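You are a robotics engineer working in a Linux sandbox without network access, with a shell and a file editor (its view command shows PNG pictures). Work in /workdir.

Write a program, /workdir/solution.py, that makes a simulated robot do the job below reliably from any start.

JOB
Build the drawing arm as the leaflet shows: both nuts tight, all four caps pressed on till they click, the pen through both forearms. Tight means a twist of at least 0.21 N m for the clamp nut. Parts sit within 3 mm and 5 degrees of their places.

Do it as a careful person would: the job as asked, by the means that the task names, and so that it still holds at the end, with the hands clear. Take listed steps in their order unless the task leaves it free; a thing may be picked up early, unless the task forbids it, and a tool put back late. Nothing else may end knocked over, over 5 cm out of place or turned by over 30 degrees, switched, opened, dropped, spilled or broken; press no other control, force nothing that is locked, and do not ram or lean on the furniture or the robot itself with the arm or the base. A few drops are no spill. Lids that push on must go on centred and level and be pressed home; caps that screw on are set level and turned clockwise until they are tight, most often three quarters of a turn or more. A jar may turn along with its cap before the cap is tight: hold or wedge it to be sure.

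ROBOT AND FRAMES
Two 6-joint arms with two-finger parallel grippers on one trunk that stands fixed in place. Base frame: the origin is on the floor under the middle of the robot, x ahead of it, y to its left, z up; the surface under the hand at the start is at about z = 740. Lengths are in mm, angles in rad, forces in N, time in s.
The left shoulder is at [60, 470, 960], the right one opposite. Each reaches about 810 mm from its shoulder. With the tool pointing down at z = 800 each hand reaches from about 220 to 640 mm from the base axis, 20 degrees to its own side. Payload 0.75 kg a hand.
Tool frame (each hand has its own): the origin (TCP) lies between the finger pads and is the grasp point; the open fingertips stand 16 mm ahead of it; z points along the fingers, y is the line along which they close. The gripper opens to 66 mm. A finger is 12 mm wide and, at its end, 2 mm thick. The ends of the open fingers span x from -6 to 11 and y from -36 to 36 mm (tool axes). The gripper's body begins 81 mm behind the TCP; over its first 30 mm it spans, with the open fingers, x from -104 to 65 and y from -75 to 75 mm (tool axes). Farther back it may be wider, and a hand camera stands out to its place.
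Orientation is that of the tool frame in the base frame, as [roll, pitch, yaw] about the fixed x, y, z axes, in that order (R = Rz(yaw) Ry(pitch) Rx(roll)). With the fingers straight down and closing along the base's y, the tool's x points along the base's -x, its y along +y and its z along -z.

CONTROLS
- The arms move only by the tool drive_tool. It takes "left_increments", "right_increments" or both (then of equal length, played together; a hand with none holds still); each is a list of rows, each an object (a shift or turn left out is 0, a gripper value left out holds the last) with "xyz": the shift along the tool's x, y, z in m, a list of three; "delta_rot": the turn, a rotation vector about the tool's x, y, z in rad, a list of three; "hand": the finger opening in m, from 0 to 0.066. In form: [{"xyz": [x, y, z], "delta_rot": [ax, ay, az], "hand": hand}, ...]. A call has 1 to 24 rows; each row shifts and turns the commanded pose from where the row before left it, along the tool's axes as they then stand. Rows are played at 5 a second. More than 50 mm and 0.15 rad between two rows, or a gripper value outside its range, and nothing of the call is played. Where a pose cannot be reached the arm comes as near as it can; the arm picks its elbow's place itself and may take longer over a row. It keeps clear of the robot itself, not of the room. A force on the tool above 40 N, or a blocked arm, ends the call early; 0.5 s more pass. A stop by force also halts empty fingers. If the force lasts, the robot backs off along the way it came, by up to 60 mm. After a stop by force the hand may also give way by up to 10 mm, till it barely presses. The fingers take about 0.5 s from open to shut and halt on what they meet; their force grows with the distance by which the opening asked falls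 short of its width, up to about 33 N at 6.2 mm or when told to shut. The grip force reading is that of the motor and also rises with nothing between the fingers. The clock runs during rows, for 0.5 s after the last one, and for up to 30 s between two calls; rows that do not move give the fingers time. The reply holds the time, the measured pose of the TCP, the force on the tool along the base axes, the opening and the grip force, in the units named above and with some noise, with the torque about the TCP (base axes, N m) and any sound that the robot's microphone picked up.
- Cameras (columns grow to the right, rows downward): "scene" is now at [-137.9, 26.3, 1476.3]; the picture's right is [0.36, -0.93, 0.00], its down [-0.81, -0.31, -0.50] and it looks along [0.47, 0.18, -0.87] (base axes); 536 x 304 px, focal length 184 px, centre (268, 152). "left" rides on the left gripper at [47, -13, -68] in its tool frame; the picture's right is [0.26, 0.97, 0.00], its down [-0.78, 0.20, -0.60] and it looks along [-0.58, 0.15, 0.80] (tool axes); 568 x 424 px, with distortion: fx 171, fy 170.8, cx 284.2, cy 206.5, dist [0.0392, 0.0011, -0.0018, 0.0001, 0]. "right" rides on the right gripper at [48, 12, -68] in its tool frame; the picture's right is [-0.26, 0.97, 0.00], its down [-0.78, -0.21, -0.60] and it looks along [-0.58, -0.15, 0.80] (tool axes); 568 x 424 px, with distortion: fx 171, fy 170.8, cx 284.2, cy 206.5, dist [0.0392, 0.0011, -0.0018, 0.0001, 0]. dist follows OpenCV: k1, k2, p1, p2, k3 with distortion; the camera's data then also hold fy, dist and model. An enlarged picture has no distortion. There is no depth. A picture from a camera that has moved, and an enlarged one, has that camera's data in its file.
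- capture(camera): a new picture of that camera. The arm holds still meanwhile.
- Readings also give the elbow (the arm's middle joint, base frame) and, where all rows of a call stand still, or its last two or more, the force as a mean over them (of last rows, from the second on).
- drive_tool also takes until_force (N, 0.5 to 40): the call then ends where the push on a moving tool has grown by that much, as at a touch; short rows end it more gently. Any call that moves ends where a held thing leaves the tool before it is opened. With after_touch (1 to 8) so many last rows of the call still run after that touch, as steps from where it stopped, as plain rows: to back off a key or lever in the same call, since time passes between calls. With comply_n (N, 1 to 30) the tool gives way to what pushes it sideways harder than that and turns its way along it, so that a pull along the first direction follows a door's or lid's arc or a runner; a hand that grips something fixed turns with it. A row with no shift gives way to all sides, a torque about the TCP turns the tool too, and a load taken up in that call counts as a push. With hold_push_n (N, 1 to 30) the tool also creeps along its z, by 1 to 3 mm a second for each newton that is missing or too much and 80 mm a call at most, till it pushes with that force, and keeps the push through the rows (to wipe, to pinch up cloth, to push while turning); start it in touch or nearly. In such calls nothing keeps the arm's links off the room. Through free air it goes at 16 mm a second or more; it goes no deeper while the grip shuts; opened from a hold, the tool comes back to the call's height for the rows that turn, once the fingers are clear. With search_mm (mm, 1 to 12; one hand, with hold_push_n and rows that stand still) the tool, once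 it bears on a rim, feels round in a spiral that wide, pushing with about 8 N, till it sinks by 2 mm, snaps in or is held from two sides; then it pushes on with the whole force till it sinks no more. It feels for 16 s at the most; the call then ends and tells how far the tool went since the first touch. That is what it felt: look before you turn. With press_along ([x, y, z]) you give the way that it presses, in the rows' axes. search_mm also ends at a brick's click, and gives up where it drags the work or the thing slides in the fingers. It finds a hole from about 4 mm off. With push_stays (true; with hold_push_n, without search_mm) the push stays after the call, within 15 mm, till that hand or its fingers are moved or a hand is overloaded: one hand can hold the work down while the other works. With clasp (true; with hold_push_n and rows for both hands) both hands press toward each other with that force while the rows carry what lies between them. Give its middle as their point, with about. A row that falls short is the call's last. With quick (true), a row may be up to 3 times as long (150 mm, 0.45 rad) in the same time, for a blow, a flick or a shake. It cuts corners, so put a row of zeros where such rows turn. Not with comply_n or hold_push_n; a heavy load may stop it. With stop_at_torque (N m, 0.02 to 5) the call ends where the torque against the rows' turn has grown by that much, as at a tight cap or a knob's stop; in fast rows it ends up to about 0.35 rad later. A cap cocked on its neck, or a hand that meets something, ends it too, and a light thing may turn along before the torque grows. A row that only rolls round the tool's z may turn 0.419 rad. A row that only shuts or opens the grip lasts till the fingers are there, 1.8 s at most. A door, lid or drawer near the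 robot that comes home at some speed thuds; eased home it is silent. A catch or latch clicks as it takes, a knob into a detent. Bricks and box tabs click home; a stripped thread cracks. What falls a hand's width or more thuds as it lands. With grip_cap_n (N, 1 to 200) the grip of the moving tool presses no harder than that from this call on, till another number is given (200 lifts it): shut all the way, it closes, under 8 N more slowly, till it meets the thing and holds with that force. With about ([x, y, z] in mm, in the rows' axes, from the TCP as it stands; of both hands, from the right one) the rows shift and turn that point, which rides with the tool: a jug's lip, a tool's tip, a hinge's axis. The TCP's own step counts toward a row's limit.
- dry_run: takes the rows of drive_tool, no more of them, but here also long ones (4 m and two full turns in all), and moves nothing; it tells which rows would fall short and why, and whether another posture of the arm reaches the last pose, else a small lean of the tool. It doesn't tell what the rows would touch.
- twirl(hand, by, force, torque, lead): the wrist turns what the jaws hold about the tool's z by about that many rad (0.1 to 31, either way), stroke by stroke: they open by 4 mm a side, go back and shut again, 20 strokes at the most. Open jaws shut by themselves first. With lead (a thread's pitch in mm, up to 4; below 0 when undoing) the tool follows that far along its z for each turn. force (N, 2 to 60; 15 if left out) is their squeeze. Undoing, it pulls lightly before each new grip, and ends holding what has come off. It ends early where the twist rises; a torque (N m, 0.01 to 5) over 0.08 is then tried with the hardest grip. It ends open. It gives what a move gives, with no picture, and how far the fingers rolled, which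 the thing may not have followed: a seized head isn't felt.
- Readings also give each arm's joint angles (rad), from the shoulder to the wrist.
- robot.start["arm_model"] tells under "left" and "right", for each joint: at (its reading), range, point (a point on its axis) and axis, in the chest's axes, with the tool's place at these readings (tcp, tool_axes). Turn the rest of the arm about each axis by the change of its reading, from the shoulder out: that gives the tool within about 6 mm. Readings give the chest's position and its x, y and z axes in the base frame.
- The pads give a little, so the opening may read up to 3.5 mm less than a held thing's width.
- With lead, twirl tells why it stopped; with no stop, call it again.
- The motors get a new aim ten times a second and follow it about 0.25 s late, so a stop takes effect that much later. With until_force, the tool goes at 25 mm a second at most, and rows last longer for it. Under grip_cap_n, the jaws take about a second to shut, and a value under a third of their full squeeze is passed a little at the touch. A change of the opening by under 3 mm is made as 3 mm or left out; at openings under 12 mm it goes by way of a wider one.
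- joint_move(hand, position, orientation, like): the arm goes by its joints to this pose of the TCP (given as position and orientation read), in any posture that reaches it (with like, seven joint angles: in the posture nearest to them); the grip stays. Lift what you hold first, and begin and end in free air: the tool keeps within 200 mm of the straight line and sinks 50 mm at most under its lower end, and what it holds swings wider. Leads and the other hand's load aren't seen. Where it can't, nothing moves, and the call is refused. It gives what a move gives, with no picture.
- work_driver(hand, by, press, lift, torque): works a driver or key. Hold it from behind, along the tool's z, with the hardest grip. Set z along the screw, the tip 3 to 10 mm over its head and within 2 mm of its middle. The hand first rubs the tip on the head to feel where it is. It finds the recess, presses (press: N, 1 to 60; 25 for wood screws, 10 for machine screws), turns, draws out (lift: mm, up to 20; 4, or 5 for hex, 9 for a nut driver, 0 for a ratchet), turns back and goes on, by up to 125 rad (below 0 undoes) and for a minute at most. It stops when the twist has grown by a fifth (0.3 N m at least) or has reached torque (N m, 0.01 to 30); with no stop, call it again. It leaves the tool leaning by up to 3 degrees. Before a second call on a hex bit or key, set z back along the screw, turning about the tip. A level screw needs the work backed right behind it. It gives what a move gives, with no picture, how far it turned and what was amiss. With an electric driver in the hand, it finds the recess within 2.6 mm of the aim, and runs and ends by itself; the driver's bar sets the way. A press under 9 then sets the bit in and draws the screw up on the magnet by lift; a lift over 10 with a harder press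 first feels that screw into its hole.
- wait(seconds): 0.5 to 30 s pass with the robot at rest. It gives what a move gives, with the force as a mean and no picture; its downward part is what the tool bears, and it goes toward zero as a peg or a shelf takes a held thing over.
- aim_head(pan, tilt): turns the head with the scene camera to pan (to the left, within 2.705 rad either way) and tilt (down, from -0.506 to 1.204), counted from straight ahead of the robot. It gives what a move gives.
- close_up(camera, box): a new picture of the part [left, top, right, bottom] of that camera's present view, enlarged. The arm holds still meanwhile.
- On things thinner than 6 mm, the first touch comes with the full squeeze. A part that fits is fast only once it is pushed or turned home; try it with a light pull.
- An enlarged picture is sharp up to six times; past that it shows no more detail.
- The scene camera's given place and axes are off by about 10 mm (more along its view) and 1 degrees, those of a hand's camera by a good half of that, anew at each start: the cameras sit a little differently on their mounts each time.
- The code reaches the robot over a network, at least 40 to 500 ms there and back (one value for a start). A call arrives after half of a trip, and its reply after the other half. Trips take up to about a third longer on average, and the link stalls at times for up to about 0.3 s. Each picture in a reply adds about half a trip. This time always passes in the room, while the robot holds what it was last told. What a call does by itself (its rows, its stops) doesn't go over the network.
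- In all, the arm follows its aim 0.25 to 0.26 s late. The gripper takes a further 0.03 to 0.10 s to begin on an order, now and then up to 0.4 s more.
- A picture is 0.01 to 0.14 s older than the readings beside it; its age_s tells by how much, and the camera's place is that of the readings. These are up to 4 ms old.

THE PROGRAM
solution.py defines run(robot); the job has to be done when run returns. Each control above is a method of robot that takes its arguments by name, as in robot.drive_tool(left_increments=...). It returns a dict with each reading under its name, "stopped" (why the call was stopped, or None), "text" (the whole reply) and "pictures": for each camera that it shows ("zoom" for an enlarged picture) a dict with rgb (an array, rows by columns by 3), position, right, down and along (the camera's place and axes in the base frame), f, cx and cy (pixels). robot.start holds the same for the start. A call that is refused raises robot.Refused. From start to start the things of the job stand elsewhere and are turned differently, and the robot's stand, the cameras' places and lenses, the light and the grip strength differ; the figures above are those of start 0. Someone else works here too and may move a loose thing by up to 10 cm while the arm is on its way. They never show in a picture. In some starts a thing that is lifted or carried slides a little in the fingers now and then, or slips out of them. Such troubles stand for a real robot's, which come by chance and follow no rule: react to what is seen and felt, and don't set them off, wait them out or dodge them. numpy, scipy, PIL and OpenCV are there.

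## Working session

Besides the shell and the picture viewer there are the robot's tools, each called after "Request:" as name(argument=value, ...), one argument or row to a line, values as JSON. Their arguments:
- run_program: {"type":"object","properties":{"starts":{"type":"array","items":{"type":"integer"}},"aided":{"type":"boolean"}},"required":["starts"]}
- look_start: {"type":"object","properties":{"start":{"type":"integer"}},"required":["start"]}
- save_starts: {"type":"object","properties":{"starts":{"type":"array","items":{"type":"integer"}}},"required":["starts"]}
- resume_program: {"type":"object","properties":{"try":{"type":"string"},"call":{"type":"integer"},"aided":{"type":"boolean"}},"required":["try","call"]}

Start 0 reads:
clock: 0.0
left_position: [332.0, 123.6, 1049.1]
left_orientation: [3.131, -0.007, -3.141]
left_contact_force: [0.4, 0.3, 0.5]
left_moment: [-0.04, 0.0, 0.01]
left_opening: 65.9
left_grip_force: 0.0
left_joint angles: [0.906, 0.293, 0.0, 1.216, 0.0, 1.646, 0.904]
left_elbow: [149.1, 357.0, 1229.9]
right_position: [267.0, -113.3, 1083.9]
right_orientation: [-3.131, -0.005, 3.141]
right_contact_force: [0.3, 0.2, 0.3]
right_moment: [0.0, 0.0, 0.01]
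right_opening: 65.9
right_grip_force: 0.0
right_joint angles: [1.045, 0.199, 0.0, 1.236, 0.0, 1.721, 1.044]
right_elbow: [119.0, -368.0, 1242.0]
chest position: [0.1, -0.1, 960.0]
chest axes: [[1.0, 0.0, 0.0], [0.0, 1.0, 0.0], [0.0, 0.0, 1.0]]
head pan, tilt: [0.365, 1.049]
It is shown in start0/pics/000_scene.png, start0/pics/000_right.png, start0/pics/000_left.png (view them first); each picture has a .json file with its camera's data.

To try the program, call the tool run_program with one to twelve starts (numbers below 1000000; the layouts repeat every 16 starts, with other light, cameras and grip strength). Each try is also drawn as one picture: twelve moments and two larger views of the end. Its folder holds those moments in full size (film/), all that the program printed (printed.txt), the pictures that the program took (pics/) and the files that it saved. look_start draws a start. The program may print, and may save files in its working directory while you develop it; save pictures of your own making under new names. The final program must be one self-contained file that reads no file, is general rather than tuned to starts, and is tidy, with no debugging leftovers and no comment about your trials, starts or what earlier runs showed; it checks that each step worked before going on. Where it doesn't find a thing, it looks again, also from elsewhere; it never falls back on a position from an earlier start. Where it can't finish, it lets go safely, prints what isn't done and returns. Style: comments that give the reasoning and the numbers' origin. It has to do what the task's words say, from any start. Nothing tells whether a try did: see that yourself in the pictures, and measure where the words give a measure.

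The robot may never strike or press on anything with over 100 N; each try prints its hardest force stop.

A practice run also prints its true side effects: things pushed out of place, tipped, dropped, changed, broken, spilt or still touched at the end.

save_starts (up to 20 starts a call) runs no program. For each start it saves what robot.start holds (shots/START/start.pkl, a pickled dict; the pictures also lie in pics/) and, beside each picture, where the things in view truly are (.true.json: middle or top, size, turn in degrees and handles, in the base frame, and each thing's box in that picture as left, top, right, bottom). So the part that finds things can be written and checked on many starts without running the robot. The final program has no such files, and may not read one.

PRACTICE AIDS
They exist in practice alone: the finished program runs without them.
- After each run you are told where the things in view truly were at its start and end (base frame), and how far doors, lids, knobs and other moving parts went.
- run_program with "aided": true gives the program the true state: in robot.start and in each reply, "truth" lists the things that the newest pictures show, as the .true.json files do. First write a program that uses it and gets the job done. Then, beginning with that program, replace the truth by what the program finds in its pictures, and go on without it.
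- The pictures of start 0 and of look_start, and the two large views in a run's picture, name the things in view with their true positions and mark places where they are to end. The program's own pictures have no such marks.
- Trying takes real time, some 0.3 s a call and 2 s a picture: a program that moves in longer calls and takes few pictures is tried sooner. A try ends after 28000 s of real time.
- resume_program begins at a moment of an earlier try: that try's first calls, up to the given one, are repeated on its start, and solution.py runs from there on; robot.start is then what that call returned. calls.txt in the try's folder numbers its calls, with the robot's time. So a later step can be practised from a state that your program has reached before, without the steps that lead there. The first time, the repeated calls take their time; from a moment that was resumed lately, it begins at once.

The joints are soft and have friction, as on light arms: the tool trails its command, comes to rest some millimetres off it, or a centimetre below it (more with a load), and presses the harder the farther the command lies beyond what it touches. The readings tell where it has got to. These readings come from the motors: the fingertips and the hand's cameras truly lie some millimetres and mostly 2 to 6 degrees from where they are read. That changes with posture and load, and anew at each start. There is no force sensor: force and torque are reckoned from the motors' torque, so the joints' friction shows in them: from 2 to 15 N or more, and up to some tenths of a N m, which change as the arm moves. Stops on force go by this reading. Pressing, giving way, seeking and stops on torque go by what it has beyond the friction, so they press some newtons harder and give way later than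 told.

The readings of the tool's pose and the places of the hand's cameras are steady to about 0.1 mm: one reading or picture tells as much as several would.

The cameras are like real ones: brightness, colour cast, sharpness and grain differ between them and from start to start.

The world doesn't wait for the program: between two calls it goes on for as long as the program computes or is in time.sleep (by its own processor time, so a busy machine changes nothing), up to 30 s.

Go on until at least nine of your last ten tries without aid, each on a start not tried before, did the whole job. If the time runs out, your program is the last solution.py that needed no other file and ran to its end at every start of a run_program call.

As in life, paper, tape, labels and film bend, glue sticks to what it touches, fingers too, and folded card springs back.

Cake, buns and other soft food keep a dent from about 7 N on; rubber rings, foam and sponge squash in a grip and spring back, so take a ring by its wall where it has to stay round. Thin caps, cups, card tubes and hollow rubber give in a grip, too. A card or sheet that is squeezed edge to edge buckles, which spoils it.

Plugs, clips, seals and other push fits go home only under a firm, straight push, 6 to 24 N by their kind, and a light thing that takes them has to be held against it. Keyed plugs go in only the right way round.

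```bash
cd /workdir; ls -laR . | head -50; cat start0/pics/*.json; nproc; free -g; python3 -c "import cv2, scipy, numpy; print(cv2.__version__, scipy.__version__, numpy.__version__)"; pip list 2>/dev/null
```

```text
.:
total 16
drwxr-xr-x  4 agent agent 4096 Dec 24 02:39 .
drwxr-xr-x 22 root  root  4096 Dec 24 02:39 ..
drwxr-xr-x  2 agent agent 4096 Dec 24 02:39 pics
drwxr-xr-x  3 agent agent 4096 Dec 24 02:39 start0

./pics:
total 8
drwxr-xr-x 2 agent agent 4096 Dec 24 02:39 .
drwxr-xr-x 4 agent agent 4096 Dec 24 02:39 ..

./start0:
total 12
drwxr-xr-x 3 agent agent 4096 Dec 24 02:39 .
drwxr-xr-x 4 agent agent 4096 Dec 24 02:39 ..
drwxr-xr-x 2 agent agent 4096 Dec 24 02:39 pics

./start0/pics:
total 920
drwxr-xr-x 2 agent agent   4096 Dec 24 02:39 .
drwxr-xr-x 3 agent agent   4096 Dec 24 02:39 ..
-rw-r--r-- 1 agent agent    272 Jan  1  1970 000_left.json
-rw-r--r-- 1 agent agent 301129 Jan  1  1970 000_left.png
-rw-r--r-- 1 agent agent    277 Jan  1  1970 000_right.json
-rw-r--r-- 1 agent agent 340479 Jan  1  1970 000_right.png
-rw-r--r-- 1 agent agent    196 Jan  1  1970 000_scene.json
-rw-r--r-- 1 agent agent 274203 Jan  1  1970 000_scene.png
{"position": [284.7, 110.2, 1116.7], "right": [-0.2555, 0.9667, 0.0132], "down": [0.7796, 0.198, 0.5941], "along": [0.5717, 0.162, -0.8042], "f": 171.0, "cx": 284.2, "cy": 206.5, "fy": 170.8, "dist": [0.0392, 0.0011, -0.0018, 0.0001, 0], "model": "radial", "age_s": 0.042}{"position": [219.9, -100.2, 1152.2], "right": [0.2552, 0.9669, -0.0102], "down": [0.7782, -0.1991, 0.5956], "along": [0.5739, -0.1599, -0.8032], "f": 171.0, "cx": 284.2, "cy": 206.5, "fy": 170.8, "dist": [0.0392, 0.0011, -0.0018, 0.0001, 0], "model": "radial", "age_s": 0.032}{"position": [-137.9, 26.3, 1476.3], "right": [0.3561, -0.9344, 0.0], "down": [-0.8105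, -0.3089, -0.4977], "along": [0.4651, 0.1773, -0.8673], "f": 184.1, "cx": 268.0, "cy": 152.0, "age_s": 0.044}2
               total        used        free      shared  buff/cache   available
Mem:               3           0           3           0           0           3
Swap:              0           0           0
4.12.0 1.16.1 2.3.5
```

View /workdir/start0/pics/000_scene.png

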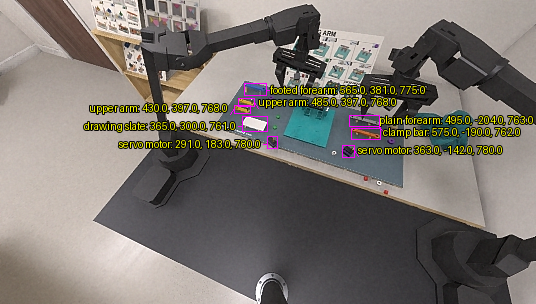

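View /workdir/start0/pics/000_left.png

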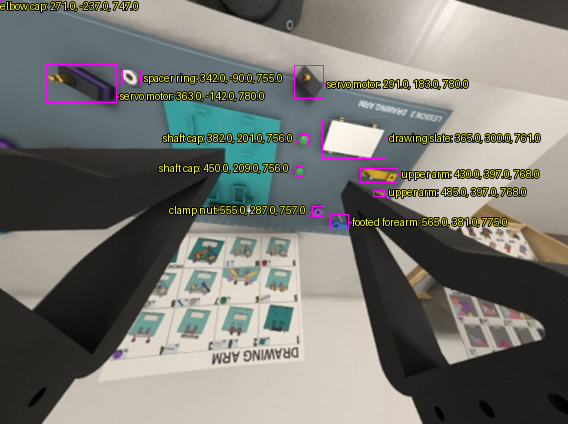

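View /workdir/start0/pics/000_right.png

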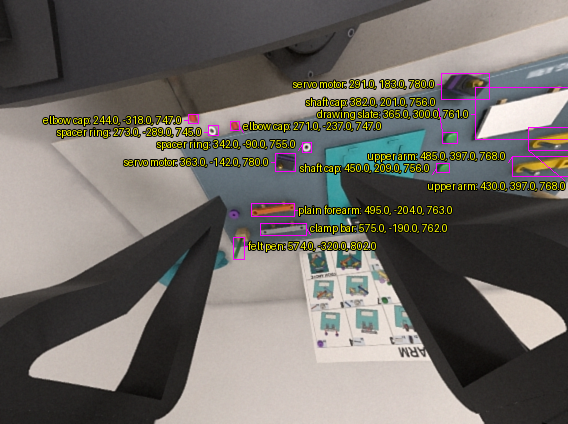

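Request:
save_starts(
  starts=[0,1,2,3,4,5,6,7,8,9,10,11,12,13,14,15],
)

```text
shots/0: start.pkl, pics/000_scene.true.json, pics/000_right.true.json, pics/000_left.true.json
shots/1: start.pkl, pics/000_scene.true.json, pics/000_right.true.json, pics/000_left.true.json
shots/2: start.pkl, pics/000_scene.true.json, pics/000_right.true.json, pics/000_left.true.json
shots/3: start.pkl, pics/000_scene.true.json, pics/000_right.true.json, pics/000_left.true.json
shots/4: start.pkl, pics/000_scene.true.json, pics/000_right.true.json, pics/000_left.true.json
shots/5: start.pkl, pics/000_scene.true.json, pics/000_right.true.json, pics/000_left.true.json
shots/6: start.pkl, pics/000_scene.true.json, pics/000_right.true.json, pics/000_left.true.json
shots/7: start.pkl, pics/000_scene.true.json, pics/000_right.true.json, pics/000_left.true.json
shots/8: start.pkl, pics/000_scene.true.json, pics/000_right.true.json, pics/000_left.true.json
shots/9: start.pkl, pics/000_scene.true.json, pics/000_right.true.json, pics/000_left.true.json
shots/10: start.pkl, pics/000_scene.true.json, pics/000_right.true.json, pics/000_left.true.json
shots/11: start.pkl, pics/000_scene.true.json, pics/000_right.true.json, pics/000_left.true.json
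shots/12: start.pkl, pics/000_scene.true.json, pics/000_right.true.json, pics/000_left.true.json
shots/13: start.pkl, pics/000_scene.true.json, pics/000_right.true.json, pics/000_left.true.json
shots/14: start.pkl, pics/000_scene.true.json, pics/000_right.true.json, pics/000_left.true.json
shots/15: start.pkl, pics/000_scene.true.json, pics/000_right.true.json, pics/000_left.true.json
```

Request:
look_start(
  start=1,
)

```text
clock: 0.0
left_position: [274.6, 92.8, 1061.4]
left_orientation: [3.131, -0.007, 3.141]
left_contact_force: [1.4, -0.2, 0.2]
left_moment: [0.03, 0.03, 0.04]
left_opening: 66.0
left_grip_force: 0.0
left_joint angles: [1.052, 0.272, 0.0, 1.203, 0.0, 1.679, 1.051]
left_elbow: [128.2, 349.8, 1233.0]
right_position: [373.8, -186.9, 997.0]
right_orientation: [-3.133, -0.009, -3.14]
right_contact_force: [0.4, 0.0, 0.0]
right_moment: [0.0, 0.01, -0.02]
right_opening: 66.0
right_grip_force: 0.0
right_joint angles: [0.735, 0.236, 0.0, 1.473, -0.002, 1.447, 0.731]
right_elbow: [155.1, -384.0, 1237.9]
chest position: [-0.3, -0.1, 959.9]
chest axes: [[1.0, 0.0004, 0.0], [-0.0004, 1.0, 0.0], [0.0, 0.0, 1.0]]
head pan, tilt: [0.005, 0.948]
pictures: runs/002_start1/pics/000_scene.png, runs/002_start1/pics/000_right.png, runs/002_start1/pics/000_left.png
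```

```bash
cd /workdir; ls -R runs shots/0; python3 - <<'E'
import pickle, json
s=pickle.load(open('shots/0/start.pkl','rb'))
for k,v in s.items():
    if k=='pictures':
        for c,p in v.items(): print(c,{kk:(vv if kk!='rgb' else vv.shape) for kk,vv in p.items()})
    else: print(k,':',v)
for c in ['scene','left','right']:
    print(c); 
    t=json.load(open(f'shots/0/pics/000_{c}.true.json'))
    print(json.dumps(t)[:6000])
E
```

```text
runs:
002_start1

runs/002_start1:
pics

runs/002_start1/pics:
000_left.json
000_left.png
000_right.json
000_right.png
000_scene.json
000_scene.png

shots/0:
pics
start.pkl

shots/0/pics:
000_left.json
000_left.png
000_left.true.json
000_right.json
000_right.png
000_right.true.json
000_scene.json
000_scene.png
000_scene.true.json
stopped : None
text : clock: 0.0
left_position: [332.0, 123.6, 1049.1]
left_orientation: [3.131, -0.007, -3.141]
left_contact_force: [0.4, 0.3, 0.5]
left_moment: [-0.04, 0.0, 0.01]
left_opening: 65.9
left_grip_force: 0.0
left_joint angles: [0.906, 0.293, 0.0, 1.216, 0.0, 1.646, 0.904]
left_elbow: [149.1, 357.0, 1229.9]
right_position: [267.0, -113.3, 1083.9]
right_orientation: [-3.131, -0.005, 3.141]
right_contact_force: [0.3, 0.2, 0.3]
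right_moment: [0.0, 0.0, 0.01]
right_opening: 65.9
right_grip_force: 0.0
right_joint angles: [1.045, 0.199, 0.0, 1.236, 0.0, 1.721, 1.044]
right_elbow: [119.0, -368.0, 1242.0]
chest position: [0.1, -0.1, 960.0]
chest axes: [[1.0, 0.0, 0.0], [0.0, 1.0, 0.0], [0.0, 0.0, 1.0]]
head pan, tilt: [0.365, 1.049]
clock : 0.0
left_position : [332.0, 123.6, 1049.1]
left_orientation : [3.131, -0.007, -3.141]
left_contact_force : [0.4, 0.3, 0.5]
left_moment : [-0.04, 0.0, 0.01]
left_opening : 65.9
left_grip_force : 0.0
left_joint angles : [0.906, 0.293, 0.0, 1.216, 0.0, 1.646, 0.904]
left_elbow : [149.1, 357.0, 1229.9]
right_position : [267.0, -113.3, 1083.9]
right_orientation : [-3.131, -0.005, 3.141]
right_contact_force : [0.3, 0.2, 0.3]
right_moment : [0.0, 0.0, 0.01]
right_opening : 65.9
right_grip_force : 0.0
right_joint angles : [1.045, 0.199, 0.0, 1.236, 0.0, 1.721, 1.044]
right_elbow : [119.0, -368.0, 1242.0]
chest position : [0.1, -0.1, 960.0]
chest axes : [[1.0, 0.0, 0.0], [0.0, 1.0, 0.0], [0.0, 0.0, 1.0]]
head pan, tilt : [0.365, 1.049]
scene {'position': array([-137.9,   26.3, 1476.3]), 'right': array([ 0.3561, -0.9344,  0.    ]), 'down': array([-0.8105, -0.3089, -0.4977]), 'along': array([ 0.4651,  0.1773, -0.8673]), 'f': 184.1, 'cx': 268.0, 'cy': 152.0, 'age_s': 0.044, 'rgb': (304, 536, 3)}
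right {'position': array([ 219.9, -100.2, 1152.2]), 'right': array([ 0.2552,  0.9669, -0.0102]), 'down': array([ 0.7782, -0.1991,  0.5956]), 'along': array([ 0.5739, -0.1599, -0.8032]), 'f': 171.0, 'cx': 284.2, 'cy': 206.5, 'fy': 170.8, 'dist': array([ 0.0392,  0.0011, -0.0018,  0.0001,  0.    ]), 'model': 'radial', 'age_s': 0.032, 'rgb': (424, 568, 3)}
left {'position': array([ 284.7,  110.2, 1116.7]), 'right': array([-0.2555,  0.9667,  0.0132]), 'down': array([0.7796, 0.198 , 0.5941]), 'along': array([ 0.5717,  0.162 , -0.8042]), 'f': 171.0, 'cx': 284.2, 'cy': 206.5, 'fy': 170.8, 'dist': array([ 0.0392,  0.0011, -0.0018,  0.0001,  0.    ]), 'model': 'radial', 'age_s': 0.042, 'rgb': (424, 568, 3)}
arm_model : {'left': {'at': [0.9053, 0.29304, 0.0, 1.2158, -0.0007, 1.64672, 0.90356], 'range': [[-3.05433, 3.05433], [-1.81514, 1.22173], [0.0, 0.0], [0.03491, 3.10669], [-3.05433, 3.05433], [-1.8326, 2.19911], [-3.05433, 3.05433]], 'point': [[60.0, 470.0, -48.0], [60.0, 470.0, 0.0], [60.0, 470.0, 0.0], [148.7, 357.0, 270.0], [271.9, 200.0, 282.4], [333.6, 121.5, 288.6], [332.7, 122.6, 183.9]], 'axis': [[0.0, 0.0, -1.0], [0.7866, 0.6174, 0.0], [0.0, 0.0, 0.0], [0.7866, 0.6174, 0.0], [-0.6162, 0.7851, -0.062], [0.7866, 0.6175, 0.0007], [0.008, -0.0113, 0.9999]], 'slides': [False, False, False, False, False, False, False], 'tcp': [332.0, 123.7, 88.9], 'tool_axes': [[-1.0, 0.0008, 0.0072], [0.0009, 0.9999, 0.0113], [-0.0072, 0.0113, -0.9999]]}, 'right': {'at': [1.0451, 0.19809, 0.0, 1.23482, -0.00017, 1.72002, 1.04371], 'range': [[-3.05433, 3.05433], [-1.81514, 1.22173], [0.0, 0.0], [0.03491, 3.10669], [-3.05433, 3.05433], [-1.8326, 2.19911], [-3.05433, 3.05433]], 'point': [[60.0, -470.0, -48.1], [60.0, -470.0, 0.0], [60.0, -470.0, 0.0], [118.9, -368.4, 282.4], [218.3, -197.1, 309.9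], [268.1, -111.4, 323.6], [267.5, -112.4, 218.9]], 'axis': [[0.0, 0.0, 1.0], [-0.865, 0.5018, 0.0], [0.0, 0.0, 0.0], [-0.865, 0.5018, 0.0], [0.4971, 0.8568, 0.1374], [-0.8649, 0.5019, -0.0002], [-0.0055, -0.01, -0.9999]], 'slides': [False, False, False, False, False, False, False], 'tcp': [267.0, -113.4, 123.9], 'tool_axes': [[-1.0, -0.0005, 0.0048], [-0.0005, 1.0, -0.01], [-0.0048, -0.01, -0.9999]]}}
scene
{"time_s": 0.0, "things": [{"name": "drawing slate", "centre": [365.0, 300.0, 761.0], "size": [110.0, 56.0, 6.0], "yaw": -90.0, "tilt": 0, "foot_top_z": [758.0, 764.0], "box": [242, 116, 267, 131]}, {"name": "servo motor", "centre": [291.0, 183.0, 780.0], "size": [20.0, 40.0, 60.0], "yaw": -28.0, "tilt": 0, "foot_top_z": [750.0, 810.0], "box": [267, 136, 277, 148]}, {"name": "upper arm", "centre": [485.0, 397.0, 768.0], "size": [83.0, 18.0, 36.0], "yaw": -90.0, "tilt": 0, "foot_top_z": [750.0, 786.0], "box": [238, 98, 254, 106]}, {"name": "spacer ring", "centre": [342.0, -90.0, 755.0], "size": [18.0, 18.0, 10.0], "yaw": 53.0, "tilt": 0, "foot_top_z": [750.0, 760.0]}, {"name": "footed forearm", "centre": [565.0, 381.0, 775.0], "size": [125.0, 22.0, 50.0], "yaw": -90.0, "tilt": 0, "foot_top_z": [750.0, 800.0], "box": [244, 83, 266, 95]}, {"name": "servo motor", "centre": [363.0, -142.0, 780.0], "size": [20.0, 40.0, 60.0], "yaw": -24.0, "tilt": 0, "foot_top_z": [750.0, 810.0], "box": [342, 145, 354, 157]}, {"name": "upper arm", "centre": [430.0, 397.0, 768.0], "size": [83.0, 18.0, 36.0], "yaw": -90.0, "tilt": 0, "foot_top_z": [750.0, 786.0], "box": [234, 105, 250, 113]}, {"name": "spacer ring", "centre": [273.0, -289.0, 745.0], "size": [18.0, 18.0, 10.0], "yaw": 17.0, "tilt": 0, "foot_top_z": [740.0, 750.0]}, {"name": "plain forearm", "centre": [495.0, -204.0, 763.0], "size":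 [125.0, 22.0, 10.0], "yaw": -90.0, "tilt": 0, "foot_top_z": [758.0, 768.0], "box": [351, 128, 380, 139]}, {"name": "clamp bar", "centre": [575.0, -190.0, 762.0], "size": [140.0, 18.0, 8.0], "yaw": -90.0, "tilt": 0, "foot_top_z": [758.0, 766.0], "box": [349, 115, 379, 126]}, {"name": "felt pen", "centre": [574.0, -320.0, 802.0], "size": [11.0, 11.0, 105.0], "yaw": -90.0, "tilt": 1, "foot_top_z": [750.0, 855.0]}, {"name": "shaft cap", "centre": [450.0, 209.0, 756.0], "size": [18.0, 18.0, 13.0], "yaw": -135.0, "tilt": 0, "foot_top_z": [750.0, 763.0]}, {"name": "elbow cap", "centre": [271.0, -237.0, 747.0], "size": [15.0, 15.0, 13.0], "yaw": 97.0, "tilt": 90, "foot_top_z": [737.0, 758.0]}, {"name": "clamp nut", "centre": [555.0, 287.0, 757.0], "size": [28.0, 28.0, 14.0], "yaw": 26.0, "tilt": 0, "foot_top_z": [750.0, 764.0]}, {"name": "shaft cap", "centre": [382.0, 201.0, 756.0], "size": [18.0, 18.0, 13.0], "yaw": 138.0, "tilt": 0, "foot_top_z": [750.0, 763.0]}, {"name": "elbow cap", "centre": [244.0, -318.0, 747.0], "size": [15.0, 15.0, 13.0], "yaw": 75.0, "tilt": 90, "foot_top_z": [739.0, 756.0]}]}
left
{"time_s": 0.0, "things": [{"name": "drawing slate", "centre": [365.0, 300.0, 761.0], "size": [110.0, 56.0, 6.0], "yaw": -90.0, "tilt": 0, "foot_top_z": [758.0, 764.0], "box": [322, 119, 385, 158]}, {"name": "servo motor", "centre": [291.0, 183.0, 780.0], "size": [20.0, 40.0, 60.0], "yaw": -28.0, "tilt": 0, "foot_top_z": [750.0, 810.0], "box": [294, 65, 323, 98]}, {"name": "upper arm", "centre": [485.0, 397.0, 768.0], "size": [83.0, 18.0, 36.0], "yaw": -90.0, "tilt": 0, "foot_top_z": [750.0, 786.0], "box": [373, 190, 384, 196]}, {"name": "spacer ring", "centre": [342.0, -90.0, 755.0], "size": [18.0, 18.0, 10.0], "yaw": 53.0, "tilt": 0, "foot_top_z": [750.0, 760.0], "box": [122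, 69, 140, 85]}, {"name": "footed forearm", "centre": [565.0, 381.0, 775.0], "size": [125.0, 22.0, 50.0], "yaw": -90.0, "tilt": 0, "foot_top_z": [750.0, 800.0], "box": [330, 214, 348, 229]}, {"name": "servo motor", "centre": [363.0, -142.0, 780.0], "size": [20.0, 40.0, 60.0], "yaw": -24.0, "tilt": 0, "foot_top_z": [750.0, 810.0], "box": [46, 64, 116, 102]}, {"name": "upper arm", "centre": [430.0, 397.0, 768.0], "size": [83.0, 18.0, 36.0], "yaw": -90.0, "tilt": 0, "foot_top_z": [750.0, 786.0], "box": [360, 168, 397, 182]}, {"name": "spacer ring", "centre": [273.0, -289.0, 745.0], "size": [18.0, 18.0, 10.0], "yaw": 17.0, "tilt": 0, "foot_top_z": [740.0, 750.0]}, {"name": "plain forearm", "centre": [495.0, -204.0, 763.0], "size": [125.0, 22.0, 10.0], "yaw": -90.0, "tilt": 0, "foot_top_z": [758.0, 768.0]}, {"name": "clamp bar", "centre": [575.0, -190.0, 762.0], "size": [140.0, 18.0, 8.0], "yaw": -90.0, "tilt": 0, "foot_top_z": [758.0, 766.0]}, {"name": "felt pen", "centre": [574.0, -320.0, 802.0], "size": [11.0, 11.0, 105.0], "yaw": -90.0, "tilt": 1, "foot_top_z": [750.0, 855.0]}, {"name": "shaft cap", "centre": [450.0, 209.0, 756.0], "size": [18.0, 18.0, 13.0], "yaw": -135.0, "tilt": 0, "foot_top_z": [750.0, 763.0], "box": [295, 166, 303, 176]}, {"name": "elbow cap", "centre": [271.0, -237.0, 747.0], "size": [15.0, 15.0, 13.0], "yaw": 97.0, "tilt": 90, "foot_top_z": [737.0, 758.0], "box": [-50, -43, -34, -35]}, {"name": "clamp nut", "centre": [555.0, 287.0, 757.0], "size": [28.0, 28.0, 14.0], "yaw": 26.0, "tilt": 0, "foot_top_z": [750.0, 764.0], "box": [312, 206, 323, 216]}, {"name": "shaft cap", "centre": [382.0, 201.0, 756.0], "size": [18.0, 18.0, 13.0], "yaw": 138.0, "tilt": 0, "foot_top_z": [750.0, 763.0], "box": [299, 134, 308, 145]}, {"name": "elbow cap", "centre": [244.0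, -318.0, 747.0], "size": [15.0, 15.0, 13.0], "yaw": 75.0, "tilt": 90, "foot_top_z": [739.0, 756.0]}]}
right
{"time_s": 0.0, "things": [{"name": "drawing slate", "centre": [365.0, 300.0, 761.0], "size": [110.0, 56.0, 6.0], "yaw": -90.0, "tilt": 0, "foot_top_z": [758.0, 764.0], "box": [475, 87, 577, 139]}, {"name": "servo motor", "centre": [291.0, 183.0, 780.0], "size": [20.0, 40.0, 60.0], "yaw": -28.0, "tilt": 0, "foot_top_z": [750.0, 810.0], "box": [441, 73, 489, 99]}, {"name": "upper arm", "centre": [485.0, 397.0, 768.0], "size": [83.0, 18.0, 36.0], "yaw": -90.0, "tilt": 0, "foot_top_z": [750.0, 786.0], "box": [512, 156, 576, 176]}, {"name": "spacer ring", "centre": [342.0, -90.0, 755.0], "size": [18.0, 18.0, 10.0], "yaw": 53.0, "tilt": 0, "foot_top_z": [750.0, 760.0], "box": [302, 142, 311, 152]}, {"name": "footed forearm", "centre": [565.0, 381.0, 775.0], "size": [125.0, 22.0, 50.0], "yaw": -90.0, "tilt": 0, "foot_top_z": [750.0, 800.0]}, {"name": "servo motor", "centre": [363.0, -142.0, 780.0], "size": [20.0, 40.0, 60.0], "yaw": -24.0, "tilt": 0, "foot_top_z": [750.0, 810.0], "box": [275, 153, 295, 171]}, {"name": "upper arm", "centre": [430.0, 397.0, 768.0], "size": [83.0, 18.0, 36.0], "yaw": -90.0, "tilt": 0, "foot_top_z": [750.0, 786.0], "box": [528, 127, 601, 150]}, {"name": "spacer ring", "centre": [273.0, -289.0, 745.0], "size": [18.0, 18.0, 10.0], "yaw": 17.0, "tilt": 0, "foot_top_z": [740.0, 750.0], "box": [208, 125, 218, 135]}, {"name": "plain forearm", "centre": [495.0, -204.0, 763.0], "size": [125.0, 22.0, 10.0], "yaw": -90.0, "tilt": 0, "foot_top_z": [758.0, 768.0], "box": [251, 203, 294, 216]}, {"name": "clamp bar", "centre": [575.0, -190.0, 762.0], "size": [140.0, 18.0, 8.0], "yaw": -90.0, "tilt": 0, "foot_top_z": [758.0, 766.0], "box": [260, 223, 306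, 235]}, {"name": "felt pen", "centre": [574.0, -320.0, 802.0], "size": [11.0, 11.0, 105.0], "yaw": -90.0, "tilt": 1, "foot_top_z": [750.0, 855.0], "box": [233, 237, 244, 259]}, {"name": "shaft cap", "centre": [450.0, 209.0, 756.0], "size": [18.0, 18.0, 13.0], "yaw": -135.0, "tilt": 0, "foot_top_z": [750.0, 763.0], "box": [436, 163, 449, 172]}, {"name": "elbow cap", "centre": [271.0, -237.0, 747.0], "size": [15.0, 15.0, 13.0], "yaw": 97.0, "tilt": 90, "foot_top_z": [737.0, 758.0], "box": [230, 121, 239, 130]}, {"name": "clamp nut", "centre": [555.0, 287.0, 757.0], "size": [28.0, 28.0, 14.0], "yaw": 26.0, "tilt": 0, "foot_top_z": [750.0, 764.0]}, {"name": "shaft cap", "centre": [382.0, 201.0, 756.0], "size": [18.0, 18.0, 13.0], "yaw": 138.0, "tilt": 0, "foot_top_z": [750.0, 763.0], "box": [442, 132, 457, 143]}, {"name": "elbow cap", "centre": [244.0, -318.0, 747.0], "size": [15.0, 15.0, 13.0], "yaw": 75.0, "tilt": 90, "foot_top_z": [739.0, 756.0], "box": [188, 114, 198, 123]}]}
```

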